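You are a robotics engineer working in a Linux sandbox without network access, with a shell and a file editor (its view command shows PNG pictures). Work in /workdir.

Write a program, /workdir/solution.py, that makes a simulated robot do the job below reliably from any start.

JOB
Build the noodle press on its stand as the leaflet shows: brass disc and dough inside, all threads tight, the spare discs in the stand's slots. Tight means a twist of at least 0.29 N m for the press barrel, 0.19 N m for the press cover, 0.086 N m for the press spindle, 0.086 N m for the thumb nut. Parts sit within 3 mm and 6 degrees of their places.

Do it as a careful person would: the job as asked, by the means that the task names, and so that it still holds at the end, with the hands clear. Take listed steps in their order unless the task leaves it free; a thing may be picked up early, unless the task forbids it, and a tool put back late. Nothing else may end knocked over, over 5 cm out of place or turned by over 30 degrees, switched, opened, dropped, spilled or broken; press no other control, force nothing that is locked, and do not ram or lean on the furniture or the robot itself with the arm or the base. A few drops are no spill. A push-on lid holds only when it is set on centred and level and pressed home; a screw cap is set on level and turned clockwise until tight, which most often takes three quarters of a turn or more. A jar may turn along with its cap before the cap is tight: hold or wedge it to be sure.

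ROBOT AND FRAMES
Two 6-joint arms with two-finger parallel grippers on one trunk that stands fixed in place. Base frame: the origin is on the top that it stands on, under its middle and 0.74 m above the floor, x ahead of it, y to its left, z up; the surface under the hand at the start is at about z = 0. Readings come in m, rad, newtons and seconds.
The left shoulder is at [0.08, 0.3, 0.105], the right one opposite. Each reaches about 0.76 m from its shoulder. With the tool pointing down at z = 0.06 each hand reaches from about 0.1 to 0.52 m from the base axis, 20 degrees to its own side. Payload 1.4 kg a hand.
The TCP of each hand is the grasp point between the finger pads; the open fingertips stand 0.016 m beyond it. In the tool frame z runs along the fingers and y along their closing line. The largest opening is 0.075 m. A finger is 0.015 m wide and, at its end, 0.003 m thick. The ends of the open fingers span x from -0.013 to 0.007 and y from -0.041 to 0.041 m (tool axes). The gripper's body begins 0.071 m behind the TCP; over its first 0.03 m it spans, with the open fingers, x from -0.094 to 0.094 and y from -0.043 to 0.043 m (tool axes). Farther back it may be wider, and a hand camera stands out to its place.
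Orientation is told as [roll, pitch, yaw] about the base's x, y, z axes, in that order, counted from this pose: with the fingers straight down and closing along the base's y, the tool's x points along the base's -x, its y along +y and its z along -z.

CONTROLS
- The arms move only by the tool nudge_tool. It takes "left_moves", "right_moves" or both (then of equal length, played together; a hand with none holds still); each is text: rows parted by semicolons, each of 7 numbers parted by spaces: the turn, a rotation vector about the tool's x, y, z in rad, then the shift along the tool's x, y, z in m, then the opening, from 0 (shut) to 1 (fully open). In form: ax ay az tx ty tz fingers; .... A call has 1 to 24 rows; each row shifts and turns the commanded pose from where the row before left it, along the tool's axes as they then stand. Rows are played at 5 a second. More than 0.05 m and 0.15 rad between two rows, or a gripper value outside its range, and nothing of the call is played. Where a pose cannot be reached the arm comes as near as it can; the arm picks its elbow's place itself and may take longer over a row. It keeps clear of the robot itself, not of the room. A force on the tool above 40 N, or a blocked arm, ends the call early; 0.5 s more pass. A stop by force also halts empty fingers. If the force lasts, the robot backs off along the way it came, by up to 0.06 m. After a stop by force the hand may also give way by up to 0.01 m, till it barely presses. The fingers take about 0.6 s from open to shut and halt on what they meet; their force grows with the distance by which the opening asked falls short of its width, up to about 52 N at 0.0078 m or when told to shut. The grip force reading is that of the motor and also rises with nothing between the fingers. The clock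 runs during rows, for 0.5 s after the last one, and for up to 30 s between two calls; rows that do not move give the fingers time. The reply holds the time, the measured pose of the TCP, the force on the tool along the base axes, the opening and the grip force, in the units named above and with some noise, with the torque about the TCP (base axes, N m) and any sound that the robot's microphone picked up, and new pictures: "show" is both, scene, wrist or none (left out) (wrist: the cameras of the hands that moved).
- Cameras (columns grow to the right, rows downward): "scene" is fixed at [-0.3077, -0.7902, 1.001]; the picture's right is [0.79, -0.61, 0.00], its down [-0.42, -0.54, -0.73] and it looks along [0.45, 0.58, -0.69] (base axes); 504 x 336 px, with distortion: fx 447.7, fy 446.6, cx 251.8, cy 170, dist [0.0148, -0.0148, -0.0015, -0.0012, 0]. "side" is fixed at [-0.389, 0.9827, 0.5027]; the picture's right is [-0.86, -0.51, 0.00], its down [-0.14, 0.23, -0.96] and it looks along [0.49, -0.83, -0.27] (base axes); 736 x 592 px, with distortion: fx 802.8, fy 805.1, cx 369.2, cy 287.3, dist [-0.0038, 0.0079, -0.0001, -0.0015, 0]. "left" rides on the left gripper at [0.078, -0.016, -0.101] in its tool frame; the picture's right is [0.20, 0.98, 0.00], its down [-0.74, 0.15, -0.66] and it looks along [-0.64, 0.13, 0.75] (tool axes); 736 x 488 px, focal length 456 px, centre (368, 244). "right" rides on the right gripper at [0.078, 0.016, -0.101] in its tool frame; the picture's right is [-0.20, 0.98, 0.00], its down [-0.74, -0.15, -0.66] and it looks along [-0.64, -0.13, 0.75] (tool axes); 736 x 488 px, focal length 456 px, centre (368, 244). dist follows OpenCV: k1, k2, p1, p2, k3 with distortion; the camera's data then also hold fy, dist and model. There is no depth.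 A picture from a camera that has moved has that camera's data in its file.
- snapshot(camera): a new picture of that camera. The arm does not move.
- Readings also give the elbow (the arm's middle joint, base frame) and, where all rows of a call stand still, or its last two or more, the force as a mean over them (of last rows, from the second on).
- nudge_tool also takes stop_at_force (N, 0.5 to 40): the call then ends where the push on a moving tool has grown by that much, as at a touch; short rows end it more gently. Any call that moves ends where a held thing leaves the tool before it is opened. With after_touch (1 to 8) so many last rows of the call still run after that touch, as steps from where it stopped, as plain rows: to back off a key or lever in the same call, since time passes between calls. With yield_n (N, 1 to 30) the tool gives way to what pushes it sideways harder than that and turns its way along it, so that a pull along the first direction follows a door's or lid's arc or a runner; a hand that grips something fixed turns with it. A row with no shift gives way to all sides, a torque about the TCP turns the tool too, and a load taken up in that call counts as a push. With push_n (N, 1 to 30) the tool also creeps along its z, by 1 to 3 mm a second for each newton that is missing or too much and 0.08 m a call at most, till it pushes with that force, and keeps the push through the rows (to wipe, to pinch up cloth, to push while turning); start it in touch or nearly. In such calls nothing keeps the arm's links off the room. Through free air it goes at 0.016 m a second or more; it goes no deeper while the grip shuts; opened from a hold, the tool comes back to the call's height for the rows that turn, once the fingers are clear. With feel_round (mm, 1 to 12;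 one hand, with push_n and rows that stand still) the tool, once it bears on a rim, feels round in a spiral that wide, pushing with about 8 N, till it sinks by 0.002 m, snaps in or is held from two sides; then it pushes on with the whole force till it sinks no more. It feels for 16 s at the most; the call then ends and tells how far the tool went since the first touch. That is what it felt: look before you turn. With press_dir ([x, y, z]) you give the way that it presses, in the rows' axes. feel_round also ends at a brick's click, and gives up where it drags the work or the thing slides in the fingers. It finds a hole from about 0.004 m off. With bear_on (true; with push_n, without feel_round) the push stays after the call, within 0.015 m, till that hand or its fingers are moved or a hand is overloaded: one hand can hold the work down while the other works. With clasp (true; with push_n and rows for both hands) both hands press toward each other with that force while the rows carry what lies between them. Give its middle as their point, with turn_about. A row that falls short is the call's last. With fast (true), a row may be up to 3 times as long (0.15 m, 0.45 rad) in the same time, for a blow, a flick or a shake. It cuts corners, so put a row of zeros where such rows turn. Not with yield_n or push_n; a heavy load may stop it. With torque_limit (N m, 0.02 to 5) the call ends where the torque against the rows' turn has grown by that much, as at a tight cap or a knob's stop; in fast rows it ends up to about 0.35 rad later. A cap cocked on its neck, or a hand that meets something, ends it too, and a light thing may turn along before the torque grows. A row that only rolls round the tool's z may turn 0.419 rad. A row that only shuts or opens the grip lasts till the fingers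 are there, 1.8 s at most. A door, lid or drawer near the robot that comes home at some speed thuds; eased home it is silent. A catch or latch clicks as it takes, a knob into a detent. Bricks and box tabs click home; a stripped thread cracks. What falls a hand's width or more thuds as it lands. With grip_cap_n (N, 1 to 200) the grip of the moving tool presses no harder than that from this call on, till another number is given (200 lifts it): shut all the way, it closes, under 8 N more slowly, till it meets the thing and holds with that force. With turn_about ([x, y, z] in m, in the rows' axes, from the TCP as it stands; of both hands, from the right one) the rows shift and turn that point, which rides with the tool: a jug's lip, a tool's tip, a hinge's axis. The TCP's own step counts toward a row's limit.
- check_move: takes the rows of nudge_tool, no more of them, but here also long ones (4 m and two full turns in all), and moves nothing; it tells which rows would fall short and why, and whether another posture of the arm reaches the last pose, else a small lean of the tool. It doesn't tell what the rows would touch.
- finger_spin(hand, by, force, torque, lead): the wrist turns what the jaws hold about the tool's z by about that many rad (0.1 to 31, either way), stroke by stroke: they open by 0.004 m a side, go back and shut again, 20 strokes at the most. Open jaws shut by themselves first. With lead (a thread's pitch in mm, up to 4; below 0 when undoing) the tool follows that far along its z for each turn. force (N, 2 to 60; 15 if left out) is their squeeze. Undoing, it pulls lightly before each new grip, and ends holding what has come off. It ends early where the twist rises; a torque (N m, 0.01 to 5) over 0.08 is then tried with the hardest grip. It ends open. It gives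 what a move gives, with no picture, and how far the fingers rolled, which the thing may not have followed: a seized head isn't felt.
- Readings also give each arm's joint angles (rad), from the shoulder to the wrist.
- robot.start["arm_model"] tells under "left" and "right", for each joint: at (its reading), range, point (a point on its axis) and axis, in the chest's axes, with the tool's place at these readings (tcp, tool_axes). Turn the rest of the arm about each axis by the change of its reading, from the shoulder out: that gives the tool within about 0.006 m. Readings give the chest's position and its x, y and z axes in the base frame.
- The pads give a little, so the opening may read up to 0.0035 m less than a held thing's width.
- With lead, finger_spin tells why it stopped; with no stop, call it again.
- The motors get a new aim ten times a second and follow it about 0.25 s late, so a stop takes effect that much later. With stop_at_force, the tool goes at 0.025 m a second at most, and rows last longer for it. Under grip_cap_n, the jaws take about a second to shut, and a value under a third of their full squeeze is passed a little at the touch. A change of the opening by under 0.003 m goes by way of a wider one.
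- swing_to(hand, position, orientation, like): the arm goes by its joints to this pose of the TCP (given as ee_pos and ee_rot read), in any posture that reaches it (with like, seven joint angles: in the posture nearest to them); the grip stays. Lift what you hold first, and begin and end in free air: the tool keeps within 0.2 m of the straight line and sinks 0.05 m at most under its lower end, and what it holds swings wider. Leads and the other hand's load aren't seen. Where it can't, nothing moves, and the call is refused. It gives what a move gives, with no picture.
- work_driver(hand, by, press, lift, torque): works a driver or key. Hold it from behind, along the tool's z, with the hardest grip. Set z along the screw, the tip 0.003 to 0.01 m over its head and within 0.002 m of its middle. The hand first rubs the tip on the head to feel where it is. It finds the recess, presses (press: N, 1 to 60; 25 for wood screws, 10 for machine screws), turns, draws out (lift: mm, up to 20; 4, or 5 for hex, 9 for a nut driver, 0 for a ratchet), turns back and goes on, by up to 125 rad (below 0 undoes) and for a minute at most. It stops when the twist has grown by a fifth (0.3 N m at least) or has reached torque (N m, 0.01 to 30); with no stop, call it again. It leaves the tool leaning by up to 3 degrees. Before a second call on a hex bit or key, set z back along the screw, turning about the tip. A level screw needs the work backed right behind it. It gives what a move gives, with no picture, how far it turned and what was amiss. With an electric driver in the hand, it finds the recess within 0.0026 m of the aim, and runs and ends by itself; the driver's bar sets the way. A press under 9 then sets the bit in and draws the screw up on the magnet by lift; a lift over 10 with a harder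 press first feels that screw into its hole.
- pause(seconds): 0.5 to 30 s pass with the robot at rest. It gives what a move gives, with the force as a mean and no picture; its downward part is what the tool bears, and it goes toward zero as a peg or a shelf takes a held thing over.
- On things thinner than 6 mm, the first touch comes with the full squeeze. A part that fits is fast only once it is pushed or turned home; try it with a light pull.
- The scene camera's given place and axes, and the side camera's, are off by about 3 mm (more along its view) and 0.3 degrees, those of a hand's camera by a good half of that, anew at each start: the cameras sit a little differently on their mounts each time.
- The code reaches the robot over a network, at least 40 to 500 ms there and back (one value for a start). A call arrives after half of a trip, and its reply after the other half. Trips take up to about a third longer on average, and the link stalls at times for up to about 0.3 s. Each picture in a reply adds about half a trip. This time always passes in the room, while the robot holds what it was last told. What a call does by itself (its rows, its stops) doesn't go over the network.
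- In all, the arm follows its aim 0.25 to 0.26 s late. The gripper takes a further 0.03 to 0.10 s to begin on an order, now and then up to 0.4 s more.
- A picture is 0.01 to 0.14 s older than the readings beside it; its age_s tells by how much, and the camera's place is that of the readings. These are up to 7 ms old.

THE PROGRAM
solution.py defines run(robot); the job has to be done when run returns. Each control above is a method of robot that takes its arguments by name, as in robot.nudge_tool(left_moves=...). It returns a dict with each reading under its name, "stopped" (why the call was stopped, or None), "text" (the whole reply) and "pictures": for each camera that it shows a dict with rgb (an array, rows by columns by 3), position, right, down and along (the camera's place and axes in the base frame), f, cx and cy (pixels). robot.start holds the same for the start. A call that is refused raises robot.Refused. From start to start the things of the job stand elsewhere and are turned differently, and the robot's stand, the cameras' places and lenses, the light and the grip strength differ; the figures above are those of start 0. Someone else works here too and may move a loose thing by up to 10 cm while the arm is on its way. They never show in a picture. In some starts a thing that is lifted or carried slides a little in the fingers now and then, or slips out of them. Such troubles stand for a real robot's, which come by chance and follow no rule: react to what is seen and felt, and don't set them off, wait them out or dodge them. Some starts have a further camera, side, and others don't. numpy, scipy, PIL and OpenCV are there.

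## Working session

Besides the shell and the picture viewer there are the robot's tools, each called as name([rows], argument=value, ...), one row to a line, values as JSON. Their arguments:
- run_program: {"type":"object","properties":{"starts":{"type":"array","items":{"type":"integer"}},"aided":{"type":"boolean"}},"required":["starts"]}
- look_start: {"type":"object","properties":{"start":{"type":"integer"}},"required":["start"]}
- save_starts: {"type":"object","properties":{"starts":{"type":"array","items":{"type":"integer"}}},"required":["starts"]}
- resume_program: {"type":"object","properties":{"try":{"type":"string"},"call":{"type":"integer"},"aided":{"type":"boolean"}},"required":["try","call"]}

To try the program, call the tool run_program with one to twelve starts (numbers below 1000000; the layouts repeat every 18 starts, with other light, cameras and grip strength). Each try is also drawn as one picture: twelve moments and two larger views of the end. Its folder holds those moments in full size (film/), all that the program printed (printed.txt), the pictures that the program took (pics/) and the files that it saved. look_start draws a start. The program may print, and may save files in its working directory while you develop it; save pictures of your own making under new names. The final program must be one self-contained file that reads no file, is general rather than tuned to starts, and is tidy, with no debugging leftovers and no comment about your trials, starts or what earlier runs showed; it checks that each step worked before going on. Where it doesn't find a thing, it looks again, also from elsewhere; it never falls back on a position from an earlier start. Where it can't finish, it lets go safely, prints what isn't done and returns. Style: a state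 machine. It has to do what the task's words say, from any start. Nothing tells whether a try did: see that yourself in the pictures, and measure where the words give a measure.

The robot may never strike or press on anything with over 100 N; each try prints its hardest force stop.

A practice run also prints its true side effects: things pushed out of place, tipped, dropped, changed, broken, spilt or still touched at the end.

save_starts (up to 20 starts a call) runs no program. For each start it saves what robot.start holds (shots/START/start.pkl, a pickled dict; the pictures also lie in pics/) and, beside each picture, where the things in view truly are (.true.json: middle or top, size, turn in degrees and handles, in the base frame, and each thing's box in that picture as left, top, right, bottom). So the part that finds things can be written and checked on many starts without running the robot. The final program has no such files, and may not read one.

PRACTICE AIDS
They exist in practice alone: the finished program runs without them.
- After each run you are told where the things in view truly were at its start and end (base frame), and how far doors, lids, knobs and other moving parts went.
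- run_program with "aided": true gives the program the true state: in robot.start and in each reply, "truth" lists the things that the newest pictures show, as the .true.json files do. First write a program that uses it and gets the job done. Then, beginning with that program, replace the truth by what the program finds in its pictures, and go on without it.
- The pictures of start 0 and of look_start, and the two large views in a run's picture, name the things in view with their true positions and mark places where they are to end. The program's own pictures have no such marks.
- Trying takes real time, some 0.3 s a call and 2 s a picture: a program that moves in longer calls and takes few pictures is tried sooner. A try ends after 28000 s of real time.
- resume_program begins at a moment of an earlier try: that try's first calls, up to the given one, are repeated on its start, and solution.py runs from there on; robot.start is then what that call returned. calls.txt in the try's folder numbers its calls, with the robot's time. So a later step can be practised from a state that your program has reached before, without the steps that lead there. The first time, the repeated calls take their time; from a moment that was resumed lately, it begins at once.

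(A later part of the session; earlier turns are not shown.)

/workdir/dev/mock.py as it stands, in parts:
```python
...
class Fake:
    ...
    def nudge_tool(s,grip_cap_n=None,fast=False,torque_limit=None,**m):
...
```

```bash
cd /workdir && cat src/25_parts.py && cat src/55_hand.py && cat dev/z1.py && cat dev/z2.py
```

```text
# ---------------------------------------------------------------------------------------------
# The things of the job
# ---------------------------------------------------------------------------------------------

RING, BRASS, BARREL, DOUGH = "six-sided ring", "brass disc", "press barrel", "dough roll"
PISTON, COVER, SPINDLE = "piston", "press cover", "press spindle"
HANDLE, NUT = "cross handle", "thumb nut"
STEEL, COPPER, BLACK = SPARES = "steel disc", "copper disc", "black disc"

# The board with its rack and its rests for parts. Its frame lies on the table under its middle.
# The stand is loose on it; its frame lies on the floor of its socket.
BOARD = Shape(
    Prism(rectangle(259.6, 599.4), 1.5, 11.7, bevel=2, spacing=6),
    Prism(rectangle(53.7, 88.6, -89.8, 0), 12, 23.1,
          [rectangle(41, 7.2, -89.8, y) for y in (-30, 0, 30)], spacing=4),
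    Prism(circle(27.6, 85, -255), 12, 40, [circle(12.9, 85, -255, 20)], spacing=4),
    Prism(circle(24, 10, 165, 20), 12, 20, spacing=4),
    *(Prism(rectangle(8, 36, x, -255), 12, 20, spacing=6) for x in (-70, -20)))
SLOT_Y = {STEEL: -67, COPPER: -97, BLACK: -127}
STAND = Shape(
    Prism(rectangle(110.2, 205.5, 0, -45), -24.6, 0, bevel=4.4, spacing=4),
    Prism(circle(76.25), 0, 6.4, [hexagon(57.35)], spacing=3),
    Prism(rectangle(53.7, 88, 0, -97), 0, 10.7,
          [rectangle(41, 7.2, 0, y) for y in SLOT_Y.values()], spacing=4))
STAND_ON_BOARD = pose([0.04, 0.025, 0.038])
ON_EDGE = about(X, np.pi / 2) @ pose(-MM * Z)
SLOTS = {name: pose([0, y * MM, 0.023]) @ ON_EDGE for name, y in SLOT_Y.items()}
LAID_OUT = {BRASS: pose([0.01, 0.165, 0.02]), SPINDLE: pose([0.085, -0.255, 0.012]),
            HANDLE: pose([-0.045, -0.255, 0.02]),
            **{name: pose([-0.089, y, 0.035]) @ ON_EDGE
               for name, y in ((STEEL, -0.03), (BLACK, 0), (COPPER, 0.03))}}
PEDESTALS = [LAID_OUT[BRASS], shifted(LAID_OUT[SPINDLE], 0.028 * Z)]  # a disc overhangs these

# What the hands keep away from: the table, the leaflet that leans behind the board, the room that
# the platter takes up beside the board, and the camera's pole between the arms.
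TABLE = Shape(Prism(rectangle(3000, 3000), -100, 0, spacing=3000))
LEAFLET = Shape(Prism(rectangle(2, 420, 1), 0, 297, spacing=8))
LEAFLET_ROOM = Shape(Prism(rectangle(100, 430, 46), -20, 300, spacing=600))
LEAFLET_LEAN = pose(5 * MM * Z) @ about(Y, 30 * DEG)
PLATTER = Shape(Prism(rectangle(254, 170, 110, 510), 0, 13, spacing=300),
                Prism(rectangle(215, 130, 110, 510), 13, 42, spacing=300))
POLE = Shape(Prism(circle(110), 0, 45, spacing=500), Prism(circle(70), 45, 250, spacing=500))

PAD = np.array([0, 0, 10]) * MM  # the point between the finger pads that takes a part's axis
FULL_OPENING = 0.075


class Grip(NamedTuple):
    """The tool's pose in a part's frame, the part's width there, how much the grip is disliked, and
    by how many degrees the part may hang askew in it."""
    tool: np.ndarray
    width: float
    cost: float
    play: float = 0.3

    @property
    def opening(self):
        return min(self.width + 16 * MM, FULL_OPENING)

    def centred(self, held):
        """A part's pose in the tool frame once the fingers have brought it square between them."""
        point = apply(held @ self.tool, PAD)
        return twisted(held, np.r_[-point[1] * Y, turn_onto((held @ self.tool)[:3, 1], Y)], point)

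    def fits(self, width):
        return min(0.7 * self.width, self.width - 4.5 * MM) < width < self.width + 4.5 * MM


def side_grips(width, low, high, pitches):
    """Grips across a part's axis, the fingertips down to low or, from the other end, to high."""
    grips = []
    for pitch in np.array(pitches) * DEG:
        beyond = 6 * abs(np.cos(pitch)) + 7 * abs(np.sin(pitch))
        height = low + beyond if np.cos(pitch) >= 0 else high - beyond
        tool = pose(height * MM * Z) @ about(Y, np.pi - pitch) @ pose(-PAD)
        grips.append(Grip(tool, width * MM, 0.6 * abs(np.sin(pitch - 0.1))))
    return grips


class Kind:
    """A part's shape, the grips on it, its squeeze and weight in N, and the turns that leave it the
    same. A soft part has another shape while it is pinched."""

    def __init__(self, shape, grips, squeeze, weight, turns=24, reversible=False, pinched=None):
        self.shape, self.grips, self.squeeze, self.weight = shape, grips, squeeze, weight
        self.pinched = pinched or shape
        self.middle = shape.rows[:, 2].max() / 2 * Z
        self.symmetries = about(Z, np.arange(turns) * 2 * np.pi / turns)
        self.over = turn_about(shape.prisms[0].corners.mean(0), np.pi * X)
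        if reversible:
            self.symmetries = np.concatenate([self.symmetries, self.symmetries @ self.over])
        self.tools = np.array([self.symmetries @ grip.tool for grip in grips])
        rows, chosen = shape.rows, [0]
        points = rows[:, :3] - rows[:, 12:13] * rows[:, 9:12] * np.abs(rows[:, 8:9])
        for _ in range(29):
            chosen.append(norm(points[:, None] - points[chosen], axis=2).min(1).argmax())
        self.corners = points[chosen]


SLANTS = [-60, -45, -30, -20, -10, 0, 8, 15, 22, 30, 37, 45, 52, 60]
OVERTURNED = [120, 135, 150, 165, 180, 195, 210, 225, 240]
DISC = Shape(Prism(circle(46.2), 0, 2))
FACE_GRIP = Grip(pose([0, 0.011, 0.001]) @ about(X, np.pi / 2) @ pose(-PAD), 2 * MM, 0.0)
RIM_GRIPS = side_grips(46, -1.5, 0, [0, 5, 10, 15])
SPARE_GRIPS = [FACE_GRIP] + [grip._replace(cost=grip.cost + 4, play=4)
                             for grip in RIM_GRIPS + side_grips(46, -6, 0, [-45, -37, 45, 52])]
SQUARE = Prism(rectangle(8.4, 8.4), 83, 93, spacing=1)
KINDS = {
    RING: Kind(Shape(Prism(hexagon(55.8), 0, 16, [circle(48)]),
                     Prism(circle(51), 0, 3.5, [circle(37.9)])),
               side_grips(56, 7.5, 14, SLANTS[1:-2] + OVERTURNED), 30, 1.0, turns=6),
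    BRASS: Kind(DISC, RIM_GRIPS, 15, 0.3, reversible=True),
    BARREL: Kind(Shape(Prism(circle(46.5), 0, 85, [circle(42)])),
                 side_grips(47, 58, 27, SLANTS + [68, -68, 112, 248] + OVERTURNED), 45, 2.2),
    DOUGH: Kind(Shape(Prism(circle(38), 0, 56, bevel=6)),
                side_grips(38, 38, 0, SLANTS + [68]), 3.5, 0.8, reversible=True,
                pinched=Shape(Prism(circle(1) * [39.5, 33], 0, 56, bevel=6))),
    PISTON: Kind(Shape(Prism(circle(39.1), 1.5, 11.5), Prism(circle(12.4), 11.5, 24)),
                 side_grips(12, 13.5, 0, SLANTS) + side_grips(39, 2, 11, OVERTURNED), 20, 0.3),
    COVER: Kind(Shape(Prism(circle(56), 0, 16, bevel=0.6),
                      Prism(circle(21.1), 16, 25.7, [circle(12)], bevel=0.5, spacing=1)),
                side_grips(56, 3, 14, SLANTS + OVERTURNED), 40, 1.7),
    SPINDLE: Kind(Shape(Prism(circle(9.7), 1, 71), Prism(circle(24.3), 71, 83, spacing=1), SQUARE,
                        Prism(circle(6.1, corners=16), 93, 103, bevel=1, spacing=1)),
                  side_grips(24, 68, 0, SLANTS + [68, -68, 84, -84]), 40, 0.9),
    HANDLE: Kind(Shape(Prism(rectangle(109.8, 20.1), 0, 10.1, [rectangle(10.2, 10.2)], bevel=3.8)),
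                 [grip._replace(tool=shifted(grip.tool, x * X), cost=grip.cost + 15 * abs(x))
                  for x in (0, -0.033) for grip in side_grips(20, 2, 0, SLANTS)],
                 30, 0.3, turns=2, reversible=True),
    NUT: Kind(Shape(Prism(circle(26), 0, 12.4, [circle(7.5, corners=24)], bevel=0.5, spacing=1),
                    Dome((24.9, 12.4), (21.3, 16.2), (8.4, 18.6), (0.1, 18.9))),
              side_grips(26, 4, 14, SLANTS + OVERTURNED), 30, 0.5),
    **{name: Kind(DISC, SPARE_GRIPS, 15, 0.3, turns=72, reversible=True) for name in SPARES}}
LOOSE = (BARREL, RING, COVER, DOUGH, PISTON, NUT)
INNER = (BRASS, DOUGH, PISTON)


class Worker(Arm):
    """An arm that knows the room and the other arm, and keeps clear of them."""

    def __init__(self, robot, hand):
        super().__init__(robot, hand)
        self.room, self.other = None, None

    def balls(self, angles, opening=None, loaded=False):
        opening = max(self.opening, self.width) if opening is None else opening
        finger = FINGER_BALLS + [0, opening / 2, 0, 0]
        local = np.vstack([finger, finger * [1, -1, 1, 1], HAND_BALLS])
        local[:, 1] *= -SIDE[self.hand]
        if loaded and self.load:
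            corners = apply(self.held, KINDS[self.load].corners)
            local = np.vstack([np.c_[corners, np.zeros(len(corners))], local])
        _, points, axes = chain(self.hand, angles + self.calibration.values[:6])
        links = [points[4] + 0.06 * axes[4], *np.linspace(points[3], points[2], 5)[:-1],
                 *np.linspace(points[2], points[1], 5), points[0] * [1, 1, 0.25]]
        centres = [apply(self.calibration.tool(angles), local[:, :3]),
                   apply(self.calibration.ends()[0], np.stack(links, -2))]
        return Balls(np.concatenate(centres, -2), np.r_[local[:, 3], LINK_RADII])

    def body(self):
        return self.balls(self.angles, self.width), np.eye(4)

    def gaps(self, angles, opening=None, without=(), beside=None, loaded=False):
        """How far the arm stays from each obstacle, from itself, and from the other arm, which
        stands where it is or at each of the joint angles in beside."""
        centres, radii = self.balls(angles, opening, loaded)
        free, free_radii = centres[..., :-UPRIGHT_LINKS, :], radii[:-UPRIGHT_LINKS]
        upright = centres[..., -UPRIGHT_LINKS:, :], radii[-UPRIGHT_LINKS:]
        guard = apply(self.calibration.tool(angles), GUARD_BALLS[:, :3] * [1, -SIDE[self.hand], 1])
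        gaps = [(shape.distance(apply(inv(place), free)) - free_radii).min(-1)
                for shape, place in self.room.obstacles(without)]
        gaps += [ball_gaps(centres[..., :-len(LINK_RADII), :], radii[:-len(LINK_RADII)], *upright),
                 ball_gaps(guard, GUARD_BALLS[:, 3], *upright)]
        gaps += [ball_gaps(free, free_radii, *self.other.balls(posture, loaded=True)) - 12 * MM
                 for posture in ([self.other.aim] if beside is None else beside)]
        return np.stack(gaps, -1)

    def dislike(self, tools, opening=None, without=(), beside=None):
        """A cost for each tool pose: for joints near their ends and for things near the arm."""
        angles = self.calibration.angles(tools)
        margin = self.calibration.margin(angles)
        cost, able = np.full(margin.shape, np.inf), margin > 0.05
        if able.any():
            gaps = np.maximum(self.gaps(angles[able], opening, without, beside), -2 * MM)
            crowding = np.where(gaps > -2 * MM, 2 * np.exp(-gaps / (4 * MM)), np.inf).sum(-1)
            cost[able] = (crowding + 3 * np.exp(-margin[able] / 0.08)
                          + 0.15 * norm(angles[able][:, 4:], axis=-1))
        return cost

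    def berth(self, path):
        """How far a path keeps from things, but for leaving and reaching close quarters."""
        fine = np.vstack([np.linspace(a, b, 2, endpoint=False)
                          for a, b in zip([self.aim, *path], path)] + [path[-1]])
        tools = chain(self.hand, fine)[0]
        wrists = apply(tools, -WRIST_TO_TCP) - shoulder(self.hand)
        if (self.calibration.margin(path).min() < min(self.calibration.margin(self.aim), 0)
                or norm(wrists[:, :2], axis=1).min() < 0.05):
            return -np.inf
        kept = gaps = self.gaps(fine, loaded=True)
        for end in (0, -1):
            away = norm((tools - tools[end])[:, :3, 3], axis=1)[:, None] + 1e-4
            kept = np.maximum(kept, (gaps - gaps[end] + 0.3 * np.abs(gaps[end]) + MM) / (6 * away))
        return kept.min()

    def toll(self, path):
        """A path's length in rows, and more for skimming the ground, where things get moved."""
        centres, radii = self.balls(np.array([self.aim, *path]), loaded=True)
        lowest = (centres[..., 2] - radii)[:, :-len(LINK_RADII)].min(1)
        strides = norm(np.diff(centres[:, 0, :2], axis=0), axis=1)
        return len(path) + 100 * strides[lowest[1:] + lowest[:-1] < 0.21].sum()

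    def retreats(self, angles):
        """These joint angles, and some that draw the tool up or back from there."""
        tool = self.calibration.tool(angles)
        back = self.calibration.angles(shifted(tool @ pose(-0.07 * Z), 0.01 * Z))
        return [angles, self.raised(back, 0),
                *(self.raised(angles, height) for height in (0.04, 0.09, 0.15, 0.22))]

    def clear_ways(self, goal):
        """Paths over and round things, the best first. Where all are tight it varies the roomiest,
        and by and by makes do with less room at less speed."""
        rng, tight = np.random.default_rng(0), []
        ways = [(a, (a + b) / 2, b) for a in self.retreats(self.aim) for b in self.retreats(goal)]
        for wanted in np.geomspace(25, 6, 12) * MM:
            paths = [(self.paced([self.aim, *way, goal]), way) for way in ways]
            for path, way in sorted(paths, key=lambda pair: self.toll(pair[0])):
                berth = self.berth(path)
                if berth > wanted:
                    dbg("way", berth / MM, wanted < 0.025, len(path))
                    yield self.paced([self.aim, *way, goal], min(berth / 0.025, 1))
                else:
                    tight.append((berth, way))
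            best, tight = best_first(tight)[:6], []
            ways = best + list(rng.normal(best * 5, 8 * wanted))

    def way_to(self, goal):
        if self.gaps(goal, loaded=True).min() > -3 * MM:
            for path in islice(self.clear_ways(goal), 12):
                if not self.guarded(path):
                    return path
        raise Setback("no clear way for the %s arm" % self.hand)

    def travel(self, tool):
        goal = self.solve(tool)
        if norm(goal - self.aim) > 0.02:
            self.follow(self.way_to(goal))

    def travel_to_best(self, tools, costs):
        """Goes to the least disliked of some poses to which there is a way; tells if it did."""
        for index in np.argsort(costs)[:min(4, np.isfinite(costs).sum())]:
            try:
                path = self.way_to(self.solve(tools[index]))
            except Setback:
                continue
            self.follow(path)
            return True
        return False

    def raised(self, angles, height, margin=0.15):
        """The joint angles with the tool so much higher, tipped outward as far as that needs."""
        tool = shifted(self.calibration.tool(angles), height * Z)
        tips = np.outer(np.arange(0, 1.3, 0.02), [np.sin(angles[0]), -np.cos(angles[0]), 0])
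        choices = self.calibration.angles(turn_about(tool[:3, 3], tips) @ tool)
        return choices[np.minimum(self.calibration.margin(choices), margin).argmax()]

    def lift(self, height):
        heights = eased(int(height / 0.009 + 2)) * height
        self.follow([self.raised(self.aim, up, np.clip(self.calibration.margin(self.aim), 0, 0.05))
                     for up in heights])

    def polar(self, reach, bearing, height, pitch, yaw=0):
        """A tool pose told from the arm's foot; bearing and yaw count outward, in degrees."""
        tool = (pose(shoulder(self.hand) * [1, 1, 0]) @ about(Z, SIDE[self.hand] * bearing * DEG)
                @ pose([reach, 0, height]) @ about(Z, SIDE[self.hand] * yaw * DEG)
                @ about(Y, np.pi - pitch * DEG))
        return self.calibration.tool(self.raised(self.calibration.angles(tool), 0, 0.04))

    @property
    def parked(self):
        return self.polar(0.25, 0, 0.2, 25)

    def park(self):
        self.travel(self.parked)

    def view_from(self, point, distances, pitches, yaws, slant=35, beside=None, floor=0.11):
        """Goes where the camera sees a point, slant degrees off the tool's axis, if it can."""
        eye, bearing = self.mount[:3, 3], heading(point - shoulder(self.hand))
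        ray = np.sin(slant * DEG) * unit(-eye * [1, 1, 0]) + np.cos(slant * DEG) * Z
        distance, pitch, yaw = np.reshape(np.meshgrid(distances, pitches, yaws), (3, -1))
        tools = (pose(point) @ about(Z, bearing + yaw * DEG) @ about(Y, np.pi - pitch * DEG)
                 @ pose(-eye - np.outer(distance, ray)))
        costs = self.dislike(tools, beside=beside) + 8 * distance + pitch * DEG
        things = [*self.room.things(), self.other.body()]
        for index in np.flatnonzero(np.isfinite(costs)):
            camera = apply(tools[index], eye)
            before = point + 0.05 * unit(camera - point) + 0.015 * np.array([X, -X, Y, -Y])
            costs[index] += hidden(before, camera, things).sum()
        return self.travel_to_best(tools, np.where(tools[:, 2, 3] > floor, costs, np.inf))


def run(robot):
    t=[robot.start['time']]
    def go(o,n,cap=3.5,z=0):
        r=robot.nudge_tool(**{H+'_moves':';'.join(['0 0 0 0 0 %f %f'%(z,o/75)]*n)},grip_cap_n=cap); d=r['time']-t[0]; t[0]=r['time']
        w=r[H+'_grip_width']*1e3; s.append('%.1fs %.1f/%.1f%s'%(d,w,r[H+'_grasp_force'],'!'*bool(r['stopped']))); return w
    for k in range(CYCLES):
        s=[]; w=go(0,N,CAP); go(w-1.8,4,CAP,-0.001); go(w-1.8,4,CAP,0.001); go(54,3,CAP); print(s[0],s[2][4:],end=' | ')
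H='right';N=10;CYCLES=24;CAP=3.5
def run(robot):
    t=[robot.start['time']]
    def go(os,cap=200,z=0):
        r=robot.nudge_tool(**{H+'_moves':';'.join(['0 0 0 0 0 %f %f'%(z,o/75) for o in os])},grip_cap_n=cap); d=r['time']-t[0]; t[0]=r['time']
        w=r[H+'_grip_width']*1e3; s.append('%.1f/%.1f%s'%(w,r[H+'_grasp_force'],'!'*bool(r['stopped']))); return w
    for os in PLANS:
        print('\n',os,end=': ')
        for k in range(CYCLES):
            s=[]; w=go(os); go(os[-1:]*4,z=-0.001); go(os[-1:]*4,z=0.001); go([54]*3); print(s[0],s[2],end=' | ')
H='right';CYCLES=6
PLANS=[[33]*4,[31.5]*4,[42,38,34.7]+[31.5]*4,[42,38,34.3]+[30.7]*4,[30.7]*4]
```

```bash
cd /workdir && cat > dev/z4.py <<'EOF'
def run(robot):
    t=[robot.start['time']]
    def go(os,z=0):
        r=robot.nudge_tool(**{H+'_moves':';'.join(['0 0 0 0 0 %f %f'%(z,o/75) for o in os])},grip_cap_n=CAP); d=r['time']-t[0]; t[0]=r['time']
        w=r[H+'_grip_width']*1e3; s.append('%.1f/%.1f%s'%(w,r[H+'_grasp_force'],'!'*bool(r['stopped']))); return w,r[H+'_grasp_force'],r['stopped']
    for k in range(CYCLES):
        s=[]
        for os in PLAN:
            for _ in range(3):
                if not go(os)[2]: break
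        w,f,_=go(os[-1:]*6,z=0.0002*(-1)**k); print(*s,end=' | '); go([54])
        if w+f/1.2<33.3: print('DENT',k); break
H='right';CYCLES=40;CAP=2.5
PLAN=[[0]*2]
EOF
cp dev/z4.py solution.py
```

```text
(no output)
```

resume_program(try="038_start207", call=293)

```text
start 207: the program ran to its end; ended at 748 s after 120 calls; force stops 0; side effects: none; picture: runs/043_start207/film.png
truly, at the start (base frame, m): six-sided ring middle [0.222, 0.198, 0.02], turned 30.0 degrees; brass disc middle [0.3, 0.065, 0.021], turned -90.0 degrees; steel disc middle [0.201, -0.13, 0.035], turned 180.0 degrees; copper disc middle [0.201, -0.07, 0.035], turned 180.0 degrees; black disc middle [0.201, -0.1, 0.035], turned 180.0 degrees; dough roll middle [0.13, -0.002, 0.028], turned -149.0 degrees; piston middle [0.388, 0.061, 0.024], turned -144.0 degrees; cross handle middle [0.245, -0.355, 0.025], turned 0.0 degrees; press barrel middle [0.316, 0.23, 0.043], turned -91.0 degrees; press cover middle [0.246, -0.29, 0.025], turned -156.0 degrees; press spindle middle [0.375, -0.355, 0.064], turned -90.0 degrees; thumb nut middle [0.395, -0.433, 0.01], turned 60.0 degrees; egg pakoda middle [0.394, 0.371, 0.025], turned -60.0 degrees; red chutney pot middle [0.478, 0.371, 0.026], turned -90.0 degrees; egg pakoda middle [0.318, 0.371, 0.025], turned 160.0 degrees; platter middle [0.4, 0.41, 0.006], turned -90.0 degrees
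truly, at the end (base frame, m): six-sided ring middle [0.33, -0.075, 0.046], turned -34.0 degrees; steel disc middle [0.201, -0.13, 0.035], turned 180.0 degrees; copper disc middle [0.201, -0.07, 0.035], turned 180.0 degrees; black disc middle [0.201, -0.1, 0.035], turned 180.0 degrees; dough roll middle [0.129, 0.0, 0.028], turned -151.0 degrees; cross handle middle [0.245, -0.355, 0.025], turned 0.0 degrees; press barrel middle [0.33, -0.075, 0.085], turned 80.0 degrees; press cover middle [0.246, -0.29, 0.025], turned -156.0 degrees; press spindle middle [0.375, -0.355, 0.064], turned -90.0 degrees; thumb nut middle [0.395, -0.433, 0.01], turned 60.0 degrees; bamboo parts board middle [0.29, -0.1, 0.02], turned -90.0 degrees; egg pakoda middle [0.318, 0.371, 0.025], turned 160.0 degrees; egg pakoda middle [0.394, 0.371, 0.025], turned -60.0 degrees; press stand middle [0.33, -0.12, 0.031], turned -90.0 degrees; egg pakoda middle [0.318, 0.449, 0.025], turned 90.0 degrees; platter middle [0.4, 0.41, 0.006], turned -90.0 degrees
32.4/3.7 32.2/2.7 | 32.9/2.8 32.9/2.8 | 32.0/4.9 31.7/4.0 | 32.4/2.9 32.2/2.6 | 32.2/4.6 32.2/3.8 | 32.0/4.0 31.7/3.3 | 31.7/4.2 31.5/3.9 | 31.7/4.9 31.5/3.7 | 31.7/5.2 31.5/3.9 | 32.2/3.0 32.2/3.4 | 32.0/3.9 32.0/3.6 | 31.7/4.4 31.7/3.5 | 31.7/5.3 31.5/3.8 | 33.8/1.7 33.8/1.7 | 31.7/3.9 31.5/3.5 | 31.7/4.9 31.5/4.0 | 31.7/5.2 31.5/3.9 | 32.2/3.0 32.2/3.1 | 32.0/3.6 32.0/3.0 | 32.0/5.0 31.7/3.7 | 30.6/8.1 30.1/6.3 | 32.2/4.8 32.0/2.7 | 32.0/4.1 31.7/3.5 | 31.7/4.3 31.5/3.5 | 31.7/4.4 31.5/3.9 | 32.2/3.1 32.2/2.8 | 32.0/3.8 32.0/3.1 | 31.7/3.7 31.7/3.7 | 31.7/3.8 31.5/3.8 | 30.6/5.6 30.4/5.5 | 32.2/3.3 32.2/2.7 | 32.2/4.5 32.0/3.2 | 31.7/4.4 31.7/3.2 | 31.5/3.5 31.5/3.8 | 32.2/3.4 32.2/2.6 | 32.0/3.6 32.0/3.5 | 32.0/4.2 31.7/3.6 | 32.4/3.4 32.4/2.5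 | 32.2/3.3 32.2/2.8 | 32.0/3.0 32.0/3.3 |
```

```bash
cd /workdir/dev && cat s3.py && python3 s3.py '03[0-8]_*' | cut -c1-200 | head -80
```

```text
import glob,pickle,sys
for f in sorted(glob.glob('/workdir/runs/%s/sent.pkl'%sys.argv[1])):
    R=[]
    with open(f,'rb') as h:
        try:
            while 1: R.append(pickle.load(h))
        except EOFError: pass
    o=[];prev=None;k=0
    for i,r in enumerate(R):
        if r[2]=='dough roll':
            p=[q for q in R[:i] if q[1]==r[1]][-1]
            if p[2] is None: o.append('\n   %d [%.1f/%.1f]'%(r[0],p[8]['grip_width']*1e3,p[8]['grasp_force'])); k=0
            k+=1
            if k<6 or k%4==0: o.append('%.1f/%.1f'%(r[8]['grip_width']*1e3,r[8]['grasp_force']))
    if o: print(f.split('/')[-2].replace('_start','-'),' '.join(o)[3:])
033-105  281 [32.1/3.5] 32.1/3.2 32.1/3.7 32.1/3.6 32.1/3.1 32.1/2.4 32.1/3.0 32.1/2.6 32.1/3.1 32.1/3.1
033-92  280 [34.0/2.2] 31.9/0.0 31.9/0.0 31.9/0.1 31.9/0.0 31.9/0.0 31.9/0.1 31.9/0.1 31.9/0.1 31.9/0.0
033-95  317 [31.8/4.2] 31.8/3.3 31.8/3.6 31.8/3.5 31.8/3.5 31.8/4.2 31.8/3.5 31.8/3.5 31.8/3.9 31.8/3.0
033-96  565 [31.9/3.5] 31.9/3.7 31.9/3.7 31.9/3.5 31.9/3.4 31.9/3.4 31.9/3.6 31.9/4.2 31.9/3.5
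033-97  287 [31.9/3.4] 31.9/2.8 31.9/3.2 31.9/3.1 31.9/3.0 31.9/3.3 31.9/3.4 31.9/2.8 31.9/3.0 31.9/3.2
033-98  311 [31.6/4.6] 31.5/3.8 31.5/4.2 31.5/3.1 31.5/4.2 31.5/3.7 31.5/4.1 31.5/4.2 31.5/4.6 31.5/4.2
033-99  281 [31.5/5.0] 31.5/4.5 31.5/4.0 31.5/3.8 31.5/4.5 31.5/4.2 31.5/4.4 31.5/4.2 31.5/5.0 31.5/4.3
035-128  295 [31.4/4.2] 31.4/4.4 31.4/3.9 31.4/4.3 31.4/4.1 31.4/4.0 31.4/4.7 31.4/4.4 31.4/4.6 31.4/4.6
035-131  320 [31.6/5.9] 31.4/4.1 31.4/3.9 31.4/4.9 31.4/4.3 31.4/4.6 31.4/4.8 31.4/4.2 31.4/4.5 31.4/4.3
035-132  320 [32.5/2.8] 32.5/3.1 32.5/3.3 32.5/2.6 32.4/2.7 32.4/3.1 32.4/3.4 32.4/2.7 32.4/3.0 32.4/3.0
035-133  300 [30.1/6.2] 30.1/6.1 30.1/6.3 30.1/6.1 30.1/6.4 30.1/6.4 30.1/6.6 30.1/6.5 30.1/6.7 30.1/5.6
035-134  331 [31.6/3.8] 31.3/4.4 31.3/4.2 31.3/4.6 31.3/4.0 31.3/4.1 31.3/4.5 31.3/4.1 31.3/4.1 31.3/4.6
035-135  292 [31.2/4.5] 30.8/4.9 30.8/4.7 30.8/4.8 30.8/4.6 30.8/4.5 30.8/4.4 30.8/4.4 30.8/5.0 30.8/4.3
035-143  285 [32.0/4.2] 32.0/3.2 32.0/3.2 32.0/3.6 32.0/3.7 32.0/3.7 32.0/3.5 32.0/3.5 32.0/3.6 32.0/3.7
037-162  317 [32.0/6.2] 31.2/3.8 31.2/4.0 31.2/4.5 31.2/4.1 31.2/3.8 31.2/4.4 31.2/4.3 31.2/4.1 31.2/3.6
037-164  500 [31.4/5.3] 31.1/4.3 
   533 [31.2/7.0] 30.8/4.4 30.8/4.8 30.8/4.5 30.8/4.1 30.9/5.0 30.8/4.2 30.8/4.4 30.8/5.1 30.8/4.8
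037-169  334 [32.8/3.7] 32.5/3.3 
   362 [32.0/4.0] 32.0/3.5 32.0/3.6 32.0/4.1 32.0/3.4 32.0/3.8 32.0/3.8 32.0/3.7 32.0/4.0 32.0/3.7
037-171  311 [31.3/4.2] 31.2/4.6 
   339 [31.7/4.6] 31.6/4.6 31.6/4.2 31.6/3.8 31.6/4.2 31.6/4.1 31.6/3.9 31.6/4.0 31.6/4.1 31.6/4.3
037-177  324 [32.8/9.4] 31.5/3.4 
   354 [33.0/9.9] 30.7/0.2 
   379 [31.5/5.6] 31.2/4.6 31.2/4.6 31.2/4.7 31.2/4.4 31.2/4.3 31.2/4.8 31.2/4.5 31.2/5.2 31.2/5.1
037-179  328 [31.5/5.0] 31.5/3.9
```

```bash
cd /workdir && cat > dev/z5.py <<'EOF'
import numpy as np
def run(robot):
    def go(os,z=0):
        r=robot.nudge_tool(**{H+'_moves':';'.join(['0 0 0 0 0 %f %f'%(z,o/75) for o in os])},grip_cap_n=CAP)
        return r[H+'_grip_width']*1e3,r[H+'_grasp_force'],bool(r['stopped']),r['time']
    R=[]; t=robot.start['time']
    for k in range(CYCLES):
        a=go([0]*2); b=go([a[0]-1.8 if KEEP else 0]*6,z=0.0002*(-1)**k); R.append(a[:3]+b[:3]+(a[3]-t,)); t=go([54])[3]
        if b[0]+b[1]/1.2<33.3 and b[1]>2: print('DENT',k,np.round(R[-3:],1)); break
    R=np.array(R); np.set_printoptions(linewidth=200,suppress=True)
    print(np.percentile(R,[0,2,10,50,90,98,100],axis=0).round(1)); print('stops',R[:,[2,5]].sum(0)); print(R[np.argsort(R[:,3])][[0,1,2,3,4,-5,-4,-3,-2,-1]].round(1))
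H='right';CYCLES=150;CAP=2.5;KEEP=True
EOF
cp dev/z5.py solution.py
```

```text
(no output)
```

resume_program(try="038_start207", call=293)

```text
start 207: the program ran to its end; ended at 803 s after 147 calls; force stops 0; side effects: wj sev dough broken; picture: runs/044_start207/film.png
truly, at the start (base frame, m): six-sided ring middle [0.222, 0.198, 0.02], turned 30.0 degrees; brass disc middle [0.3, 0.065, 0.021], turned -90.0 degrees; steel disc middle [0.201, -0.13, 0.035], turned 180.0 degrees; copper disc middle [0.201, -0.07, 0.035], turned 180.0 degrees; black disc middle [0.201, -0.1, 0.035], turned 180.0 degrees; dough roll middle [0.13, -0.002, 0.028], turned -149.0 degrees; piston middle [0.388, 0.061, 0.024], turned -144.0 degrees; cross handle middle [0.245, -0.355, 0.025], turned 0.0 degrees; press barrel middle [0.316, 0.23, 0.043], turned -91.0 degrees; press cover middle [0.246, -0.29, 0.025], turned -156.0 degrees; press spindle middle [0.375, -0.355, 0.064], turned -90.0 degrees; thumb nut middle [0.395, -0.433, 0.01], turned 60.0 degrees; egg pakoda middle [0.394, 0.371, 0.025], turned -60.0 degrees; red chutney pot middle [0.478, 0.371, 0.026], turned -90.0 degrees; egg pakoda middle [0.318, 0.371, 0.025], turned 160.0 degrees; platter middle [0.4, 0.41, 0.006], turned -90.0 degrees
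truly, at the end (base frame, m): six-sided ring middle [0.33, -0.075, 0.046], turned -34.0 degrees; steel disc middle [0.201, -0.13, 0.035], turned 180.0 degrees; copper disc middle [0.201, -0.07, 0.035], turned 180.0 degrees; black disc middle [0.201, -0.1, 0.035], turned 180.0 degrees; dough roll middle [0.129, 0.001, 0.028], turned -151.0 degrees; cross handle middle [0.245, -0.355, 0.025], turned 0.0 degrees; press barrel middle [0.33, -0.075, 0.085], turned 80.0 degrees; press cover middle [0.246, -0.29, 0.025], turned -156.0 degrees; press spindle middle [0.375, -0.355, 0.064], turned -90.0 degrees; thumb nut middle [0.395, -0.433, 0.01], turned 60.0 degrees; bamboo parts board middle [0.29, -0.1, 0.02], turned -90.0 degrees; egg pakoda middle [0.318, 0.371, 0.025], turned 160.0 degrees; egg pakoda middle [0.394, 0.371, 0.025], turned -60.0 degrees; press stand middle [0.33, -0.12, 0.031], turned -90.0 degrees; egg pakoda middle [0.318, 0.449, 0.025], turned 90.0 degrees; platter middle [0.4, 0.41, 0.006], turned -90.0 degrees
DENT 48 [[29.4  2.7  0.  29.4  1.6  0.   3. ]
 [29.7  1.5  0.  29.7  1.9  0.   3. ]
 [28.3  3.2  0.  28.3  2.9  0.   2.8]]
[[28.3  1.1  0.  28.3  0.9  0.   2.3]
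 [29.4  1.5  0.  29.4  1.6  0.   2.3]
 [31.5  2.6  0.  31.5  2.3  0.   2.5]
 [32.   3.7  0.  31.7  3.3  0.   2.6]
 [32.9  5.   0.  32.5  4.   0.   2.9]
 [33.6  5.6  0.  33.6  4.2  0.   3. ]
 [34.   6.2  0.  33.6  6.   0.   3. ]]
stops [0. 0.]
[[28.3  3.2  0.  28.3  2.9  0.   2.8]
 [29.4  2.7  0.  29.4  1.6  0.   3. ]
 [29.7  1.5  0.  29.7  1.9  0.   3. ]
 [30.4  6.2  0.  30.4  6.   0.   3. ]
 [31.7  5.6  0.  31.5  4.   0.   2.5]
 [32.9  3.1  0.  32.7  2.3  0.   2.5]
 [32.9  2.8  0.  32.9  2.8  0.   2.6]
 [32.9  2.3  0.  32.9  2.4  0.   2.9]
 [33.6  1.1  0.  33.6  1.9  0.   2.6]
 [33.6  1.7  0.  33.6  2.2  0.   2.7]]
```

```bash
cd /workdir && sed -i 's/KEEP=True/KEEP=False/; s/R\[-3:\]/R[-5:]/; s/if b\[0\]+b\[1\]\/1.2<33.3 and b\[1\]>2/if b[0]+b[1]\/1.2<33.0/' dev/z5.py && cp dev/z5.py solution.py; sed -n '130,150p' runs/044_start207/calls.txt | cut -c1-220
```

```text
130 217.2 s check_move
131 220.4 s nudge_tool
132 220.8 s snapshot
133 223.5 s nudge_tool
134 223.9 s snapshot
135 225.5 s nudge_tool
136 226.6 s nudge_tool
137 227.7 s nudge_tool
138 228.9 s nudge_tool
139 231.3 s nudge_tool
140 233.4 s nudge_tool
141 233.9 s snapshot
142 234.9 s check_move
143 237.7 s nudge_tool
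144 238.1 s snapshot
145 240.9 s nudge_tool
146 241.6 s check_move
147 245.3 s nudge_tool
148 245.8 s snapshot
149 246.7 s check_move
150 249.8 s nudge_tool
```

resume_program(try="038_start207", call=293)

```text
start 207: the program ran to its end; ended at 792 s after 141 calls; force stops 0; side effects: wj sev dough broken; picture: runs/045_start207/film.png
truly, at the start (base frame, m): six-sided ring middle [0.222, 0.198, 0.02], turned 30.0 degrees; brass disc middle [0.3, 0.065, 0.021], turned -90.0 degrees; steel disc middle [0.201, -0.13, 0.035], turned 180.0 degrees; copper disc middle [0.201, -0.07, 0.035], turned 180.0 degrees; black disc middle [0.201, -0.1, 0.035], turned 180.0 degrees; dough roll middle [0.13, -0.002, 0.028], turned -149.0 degrees; piston middle [0.388, 0.061, 0.024], turned -144.0 degrees; cross handle middle [0.245, -0.355, 0.025], turned 0.0 degrees; press barrel middle [0.316, 0.23, 0.043], turned -91.0 degrees; press cover middle [0.246, -0.29, 0.025], turned -156.0 degrees; press spindle middle [0.375, -0.355, 0.064], turned -90.0 degrees; thumb nut middle [0.395, -0.433, 0.01], turned 60.0 degrees; egg pakoda middle [0.394, 0.371, 0.025], turned -60.0 degrees; red chutney pot middle [0.478, 0.371, 0.026], turned -90.0 degrees; egg pakoda middle [0.318, 0.371, 0.025], turned 160.0 degrees; platter middle [0.4, 0.41, 0.006], turned -90.0 degrees
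truly, at the end (base frame, m): six-sided ring middle [0.33, -0.075, 0.046], turned -34.0 degrees; steel disc middle [0.201, -0.13, 0.035], turned 180.0 degrees; copper disc middle [0.201, -0.07, 0.035], turned 180.0 degrees; black disc middle [0.201, -0.1, 0.035], turned 180.0 degrees; dough roll middle [0.129, 0.0, 0.028], turned -151.0 degrees; cross handle middle [0.245, -0.355, 0.025], turned 0.0 degrees; press barrel middle [0.33, -0.075, 0.085], turned 80.0 degrees; press cover middle [0.246, -0.29, 0.025], turned -156.0 degrees; press spindle middle [0.375, -0.355, 0.064], turned -90.0 degrees; thumb nut middle [0.395, -0.433, 0.01], turned 60.0 degrees; bamboo parts board middle [0.29, -0.1, 0.02], turned -90.0 degrees; egg pakoda middle [0.318, 0.371, 0.025], turned 160.0 degrees; egg pakoda middle [0.394, 0.371, 0.025], turned -60.0 degrees; press stand middle [0.33, -0.12, 0.031], turned -90.0 degrees; egg pakoda middle [0.318, 0.449, 0.025], turned 90.0 degrees; platter middle [0.4, 0.41, 0.006], turned -90.0 degrees
DENT 46 [[30.1  5.9  0.  30.1  5.8  0.   3.3]
 [32.2  5.   0.  31.7  3.4  0.   2.9]
 [32.4  3.1  0.  32.4  3.1  0.   2.5]
 [32.2  3.   0.  32.2  2.6  0.   2.5]
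 [28.3  9.7  0.  25.3  5.9  0.   3.3]]
[[28.3  1.8  0.  25.3  1.7  0.   2.4]
 [30.   2.4  0.  29.7  1.9  0.   2.4]
 [31.5  2.9  0.  31.5  2.6  0.   2.5]
 [32.   4.   0.  31.7  3.5  0.   2.5]
 [32.4  5.1  0.  32.3  3.9  0.   2.7]
 [33.8  6.2  0.  33.8  5.8  0.   3.3]
 [33.8  9.7  0.  33.8  5.9  0.   3.3]]
stops [0. 0.]
[[28.3  9.7  0.  25.3  5.9  0.   3.3]
 [30.1  5.9  0.  30.1  5.8  0.   3.3]
 [30.4  5.4  0.  30.4  5.6  0.   3.3]
 [31.7  4.2  0.  31.5  3.9  0.   2.5]
 [31.7  5.5  0.  31.5  3.6  0.   2.5]
 [32.4  3.1  0.  32.4  3.1  0.   2.5]
 [32.4  2.6  0.  32.4  2.6  0.   2.7]
 [32.9  2.8  0.  32.9  2.8  0.   2.6]
 [33.8  2.4  0.  33.8  1.7  0.   2.6]
 [33.8  1.8  0.  33.8  1.9  0.   2.4]]
```

```bash
cd /workdir && cat > dev/z6.py <<'EOF'
import numpy as np
def run(robot):
    def go(os,z=0):
        r=robot.nudge_tool(**{H+'_moves':';'.join(['0 0 0 0 0 %f %f'%(z,o/75) for o in os])},grip_cap_n=CAP)
        return r[H+'_grip_width']*1e3,r[H+'_grasp_force'],bool(r['stopped']),r['time']
    R=[]; t=go([OPEN])[3];np.set_printoptions(linewidth=200,suppress=True)
    for k in range(CYCLES):
        a=go([TO]*N); b=go([TO]*6,z=0.0002*(-1)**k); R.append(a[:3]+b[:3]+(a[3]-t,k)); t=go([OPEN])[3]
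        if b[0]+b[1]/1.2<33.0: print('DENT',k,np.round(R[-5:],1)); break
    R=np.array(R)
    print(np.percentile(R,[0,10,50,90,100],axis=0).round(1)); print('stops',R[:,[2,5]].sum(0)); print(R[np.argsort(R[:,3])][[0,1,2,-3,-2,-1]].round(1)); print(R[:5].round(1))
H='right';CYCLES=80;CAP=200;OPEN=54;TO=30.7;N=1
EOF
cp dev/z6.py solution.py
```

```text
(no output)
```

resume_program(try="038_start207", call=293)

```text
start 207: the program ran to its end; ended at 627 s after 76 calls; force stops 0; side effects: wj sev dough broken; picture: runs/046_start207/film.png
truly, at the start (base frame, m): six-sided ring middle [0.222, 0.198, 0.02], turned 30.0 degrees; brass disc middle [0.3, 0.065, 0.021], turned -90.0 degrees; steel disc middle [0.201, -0.13, 0.035], turned 180.0 degrees; copper disc middle [0.201, -0.07, 0.035], turned 180.0 degrees; black disc middle [0.201, -0.1, 0.035], turned 180.0 degrees; dough roll middle [0.13, -0.002, 0.028], turned -149.0 degrees; piston middle [0.388, 0.061, 0.024], turned -144.0 degrees; cross handle middle [0.245, -0.355, 0.025], turned 0.0 degrees; press barrel middle [0.316, 0.23, 0.043], turned -91.0 degrees; press cover middle [0.246, -0.29, 0.025], turned -156.0 degrees; press spindle middle [0.375, -0.355, 0.064], turned -90.0 degrees; thumb nut middle [0.395, -0.433, 0.01], turned 60.0 degrees; egg pakoda middle [0.394, 0.371, 0.025], turned -60.0 degrees; red chutney pot middle [0.478, 0.371, 0.026], turned -90.0 degrees; egg pakoda middle [0.318, 0.371, 0.025], turned 160.0 degrees; platter middle [0.4, 0.41, 0.006], turned -90.0 degrees
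truly, at the end (base frame, m): six-sided ring middle [0.33, -0.075, 0.046], turned -34.0 degrees; steel disc middle [0.201, -0.13, 0.035], turned 180.0 degrees; copper disc middle [0.201, -0.07, 0.035], turned 180.0 degrees; black disc middle [0.201, -0.1, 0.035], turned 180.0 degrees; dough roll middle [0.131, -0.001, 0.028], turned -151.0 degrees; cross handle middle [0.245, -0.355, 0.025], turned 0.0 degrees; press barrel middle [0.33, -0.075, 0.085], turned 80.0 degrees; press cover middle [0.246, -0.29, 0.025], turned -156.0 degrees; press spindle middle [0.375, -0.355, 0.064], turned -90.0 degrees; thumb nut middle [0.395, -0.433, 0.01], turned 60.0 degrees; bamboo parts board middle [0.29, -0.1, 0.02], turned -90.0 degrees; egg pakoda middle [0.318, 0.371, 0.025], turned 160.0 degrees; egg pakoda middle [0.394, 0.371, 0.025], turned -60.0 degrees; press stand middle [0.33, -0.12, 0.031], turned -90.0 degrees; egg pakoda middle [0.318, 0.449, 0.025], turned 90.0 degrees; platter middle [0.4, 0.41, 0.006], turned -90.0 degrees
DENT 24 [[31.1  4.5  0.  31.1  4.   0.   1.3 20. ]
 [30.6  5.4  0.  31.5  3.8  0.   1.3 21. ]
 [31.1  3.6  0.  31.1  4.7  0.   1.3 22. ]
 [30.8  4.6  0.  30.8  5.   0.   1.3 23. ]
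 [31.5  3.8  1.  31.1  0.3  0.   2.  24. ]]
[[30.4  3.5  0.  30.6  0.3  0.   1.3  0. ]
 [30.5  3.6  0.  30.9  3.6  0.   1.3  2.4]
 [31.1  4.5  0.  31.1  4.1  0.   1.3 12. ]
 [31.5  6.2  1.  31.5  4.7  0.   1.9 21.6]
 [31.7  6.6  1.  33.6  5.   1.   2.  24. ]]
stops [4. 2.]
[[30.6  5.2  1.  30.6  4.6  0.   1.9  4. ]
 [30.8  4.9  0.  30.8  4.6  1.   1.4 13. ]
 [30.8  4.6  0.  30.8  5.   0.   1.3 23. ]
 [31.7  6.   1.  31.5  3.8  0.   1.9  2. ]
 [30.6  5.4  0.  31.5  3.8  0.   1.3 21. ]
 [30.4  6.2  0.  33.6  0.3  1.   1.3 18. ]]
[[31.3  3.8  0.  31.3  4.1  0.   1.3  0. ]
 [31.1  4.6  0.  31.1  4.9  0.   1.4  1. ]
 [31.7  6.   1.  31.5  3.8  0.   1.9  2. ]
 [31.1  3.8  0.  31.1  3.9  0.   1.3  3. ]
 [30.6  5.2  1.  30.6  4.6  0.   1.9  4. ]]
```

```bash
cd /workdir && cat > dev/z6.py <<'EOF'
import numpy as np
def run(robot):
    def go(os,z=0):
        r=robot.nudge_tool(**{H+'_moves':';'.join(['0 0 0 0 0 %f %f'%(z,o/75) for o in os])},grip_cap_n=CAP)
        return r[H+'_grip_width']*1e3,r[H+'_grasp_force'],bool(r['stopped']),r['time']
    R=[]; t=go([OPEN])[3];np.set_printoptions(linewidth=200,suppress=True)
    for k in range(CYCLES):
        a=go([TO]*N); c=go([TO]*3); b=go([TO]*6,z=0.0002*(-1)**k); R.append(a[:3]+c[:3]+b[:3]+(a[3]-t,k)); t=go([OPEN])[3]
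        if b[0]+b[1]/1.2<33.0: print('DENT',k,np.round(R[-3:],1)); break
    R=np.array(R)
    print(np.percentile(R,[0,10,50,90,100],axis=0).round(1)); print('stops',R[:,[2,5,8]].sum(0)); print(R[np.argsort(R[:,6])][[0,1,2,-3,-2,-1]].round(1)); print(R[R[:,5]+R[:,8]>0][:12].round(1))
H='right';CYCLES=100;CAP=200;OPEN=54;TO=32.0;N=1
EOF
cp dev/z6.py solution.py
```

```text
(no output)
```

resume_program(try="038_start207", call=293)

```text
start 207: the program ran to its end; ended at 526 s after 13 calls; force stops 0; side effects: wj sev dough broken; picture: runs/047_start207/film.png
truly, at the start (base frame, m): six-sided ring middle [0.222, 0.198, 0.02], turned 30.0 degrees; brass disc middle [0.3, 0.065, 0.021], turned -90.0 degrees; steel disc middle [0.201, -0.13, 0.035], turned 180.0 degrees; copper disc middle [0.201, -0.07, 0.035], turned 180.0 degrees; black disc middle [0.201, -0.1, 0.035], turned 180.0 degrees; dough roll middle [0.13, -0.002, 0.028], turned -149.0 degrees; piston middle [0.388, 0.061, 0.024], turned -144.0 degrees; cross handle middle [0.245, -0.355, 0.025], turned 0.0 degrees; press barrel middle [0.316, 0.23, 0.043], turned -91.0 degrees; press cover middle [0.246, -0.29, 0.025], turned -156.0 degrees; press spindle middle [0.375, -0.355, 0.064], turned -90.0 degrees; thumb nut middle [0.395, -0.433, 0.01], turned 60.0 degrees; egg pakoda middle [0.394, 0.371, 0.025], turned -60.0 degrees; red chutney pot middle [0.478, 0.371, 0.026], turned -90.0 degrees; egg pakoda middle [0.318, 0.371, 0.025], turned 160.0 degrees; platter middle [0.4, 0.41, 0.006], turned -90.0 degrees
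truly, at the end (base frame, m): six-sided ring middle [0.33, -0.075, 0.046], turned -34.0 degrees; steel disc middle [0.201, -0.13, 0.035], turned 180.0 degrees; copper disc middle [0.201, -0.07, 0.035], turned 180.0 degrees; black disc middle [0.201, -0.1, 0.035], turned 180.0 degrees; dough roll middle [0.13, -0.002, 0.028], turned -151.0 degrees; cross handle middle [0.245, -0.355, 0.025], turned 0.0 degrees; press barrel middle [0.33, -0.075, 0.085], turned 80.0 degrees; press cover middle [0.246, -0.29, 0.025], turned -156.0 degrees; press spindle middle [0.375, -0.355, 0.064], turned -90.0 degrees; thumb nut middle [0.395, -0.433, 0.01], turned 60.0 degrees; bamboo parts board middle [0.29, -0.1, 0.02], turned -90.0 degrees; egg pakoda middle [0.318, 0.371, 0.025], turned 160.0 degrees; egg pakoda middle [0.394, 0.371, 0.025], turned -60.0 degrees; press stand middle [0.33, -0.12, 0.031], turned -90.0 degrees; egg pakoda middle [0.318, 0.449, 0.025], turned 90.0 degrees; platter middle [0.4, 0.41, 0.006], turned -90.0 degrees
DENT 2 [[32.2  3.3  1.  32.2  3.   0.  32.2  3.   0.   1.8  0. ]
 [32.4  4.1  1.  32.2  3.2  0.  32.2  2.3  0.   2.2  1. ]
 [32.   0.1  1.  32.   0.1  0.  32.   0.1  0.   2.   2. ]]
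[[32.   0.1  1.  32.   0.1  0.  32.   0.1  0.   1.8  0. ]
 [32.   0.7  1.  32.   0.7  0.  32.   0.5  0.   1.8  0.2]
 [32.2  3.3  1.  32.2  3.   0.  32.2  2.3  0.   2.   1. ]
 [32.4  3.9  1.  32.2  3.2  0.  32.2  2.9  0.   2.2  1.8]
 [32.4  4.1  1.  32.2  3.2  0.  32.2  3.   0.   2.2  2. ]]
stops [3. 0. 0.]
[[32.   0.1  1.  32.   0.1  0.  32.   0.1  0.   2.   2. ]
 [32.2  3.3  1.  32.2  3.   0.  32.2  3.   0.   1.8  0. ]
 [32.4  4.1  1.  32.2  3.2  0.  32.2  2.3  0.   2.2  1. ]
 [32.   0.1  1.  32.   0.1  0.  32.   0.1  0.   2.   2. ]
 [32.2  3.3  1.  32.2  3.   0.  32.2  3.   0.   1.8  0. ]
 [32.4  4.1  1.  32.2  3.2  0.  32.2  2.3  0.   2.2  1. ]]
[]
```

```bash
cd /workdir && sed -i "s/^H=.*/H='right';CYCLES=100;CAP=3.5;OPEN=54;TO=29.7;N=2/" dev/z6.py && cp dev/z6.py solution.py
```

```text
(no output)
```

resume_program(try="038_start207", call=293)

```text
start 207: the program ran to its end; ended at 656 s after 81 calls; force stops 0; side effects: wj sev dough broken; picture: runs/048_start207/film.png
truly, at the start (base frame, m): six-sided ring middle [0.222, 0.198, 0.02], turned 30.0 degrees; brass disc middle [0.3, 0.065, 0.021], turned -90.0 degrees; steel disc middle [0.201, -0.13, 0.035], turned 180.0 degrees; copper disc middle [0.201, -0.07, 0.035], turned 180.0 degrees; black disc middle [0.201, -0.1, 0.035], turned 180.0 degrees; dough roll middle [0.13, -0.002, 0.028], turned -149.0 degrees; piston middle [0.388, 0.061, 0.024], turned -144.0 degrees; cross handle middle [0.245, -0.355, 0.025], turned 0.0 degrees; press barrel middle [0.316, 0.23, 0.043], turned -91.0 degrees; press cover middle [0.246, -0.29, 0.025], turned -156.0 degrees; press spindle middle [0.375, -0.355, 0.064], turned -90.0 degrees; thumb nut middle [0.395, -0.433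, 0.01], turned 60.0 degrees; egg pakoda middle [0.394, 0.371, 0.025], turned -60.0 degrees; red chutney pot middle [0.478, 0.371, 0.026], turned -90.0 degrees; egg pakoda middle [0.318, 0.371, 0.025], turned 160.0 degrees; platter middle [0.4, 0.41, 0.006], turned -90.0 degrees
truly, at the end (base frame, m): six-sided ring middle [0.33, -0.075, 0.046], turned -34.0 degrees; steel disc middle [0.201, -0.13, 0.035], turned 180.0 degrees; copper disc middle [0.201, -0.07, 0.035], turned 180.0 degrees; black disc middle [0.201, -0.1, 0.035], turned 180.0 degrees; dough roll middle [0.13, -0.001, 0.028], turned -152.0 degrees; piston middle [0.388, 0.061, 0.024], turned -144.0 degrees; cross handle middle [0.245, -0.355, 0.025], turned 0.0 degrees; press barrel middle [0.33, -0.075, 0.085], turned 80.0 degrees; press cover middle [0.246, -0.29, 0.025], turned -156.0 degrees; press spindle middle [0.375, -0.355, 0.064], turned -90.0 degrees; thumb nut middle [0.395, -0.433, 0.01], turned 60.0 degrees; bamboo parts board middle [0.29, -0.1, 0.02], turned -90.0 degrees; egg pakoda middle [0.318, 0.371, 0.025], turned 160.0 degrees; egg pakoda middle [0.394, 0.371, 0.025], turned -60.0 degrees; press stand middle [0.33, -0.12, 0.031], turned -90.0 degrees; egg pakoda middle [0.318, 0.449, 0.025], turned 90.0 degrees
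DENT 19 [[32.2  2.4  0.  32.9  0.   1.  30.6  4.1  0.   2.8 17. ]
 [31.3  3.2  0.  31.3  3.1  0.  31.3  2.6  0.   2.6 18. ]
 [26.9 32.7  0.  29.9  1.3  1.  29.9  0.9  0.   3.3 19. ]]
[[26.9  1.6  0.  29.9  0.   0.  29.9  0.9  0.   2.5  0. ]
 [29.8  1.9  0.  29.9  0.6  0.  29.9  3.2  0.   2.5  1.9]
 [31.6  4.   0.  31.4  3.8  0.  30.6  3.6  0.   2.6  9.5]
 [32.4  7.5  0.  32.9  5.5  1.  31.7  4.7  0.   2.9 17.1]
 [33.1 32.7  0.  32.9  5.6  1.  32.2  4.9  0.   3.3 19. ]]
stops [0. 8. 0.]
[[30.6  6.   0.  29.9  4.7  0.  29.9  4.7  0.   2.5 12. ]
 [29.9  5.7  0.  29.9  5.5  1.  29.9  4.9  0.   2.8 15. ]
 [30.1  6.6  0.  29.9  4.9  0.  29.9  4.5  0.   2.7 11. ]
 [31.7  4.1  0.  31.7  3.   0.  31.7  3.6  0.   2.5  4. ]
 [32.2  3.8  0.  32.   3.6  0.  32.   3.3  0.   2.5  2. ]
 [32.2  3.6  0.  32.2  2.2  0.  32.2  3.3  0.   2.5  1. ]]
[[33.1  1.9  0.  30.6  5.6  1.  30.4  3.7  0.   2.6  7. ]
 [32.4  7.6  0.  29.9  5.3  1.  29.9  4.9  0.   2.5  9. ]
 [32.4  1.6  0.  32.9  0.1  1.  30.6  3.7  0.   2.6 10. ]
 [29.   7.5  0.  30.8  5.6  1.  30.6  3.8  0.   3.3 13. ]
 [29.9  5.7  0.  29.9  5.5  1.  29.9  4.9  0.   2.8 15. ]
 [32.4  1.9  0.  32.9  0.7  1.  30.6  3.6  0.   2.6 16. ]
 [32.2  2.4  0.  32.9  0.   1.  30.6  4.1  0.   2.8 17. ]
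 [26.9 32.7  0.  29.9  1.3  1.  29.9  0.9  0.   3.3 19. ]]
```

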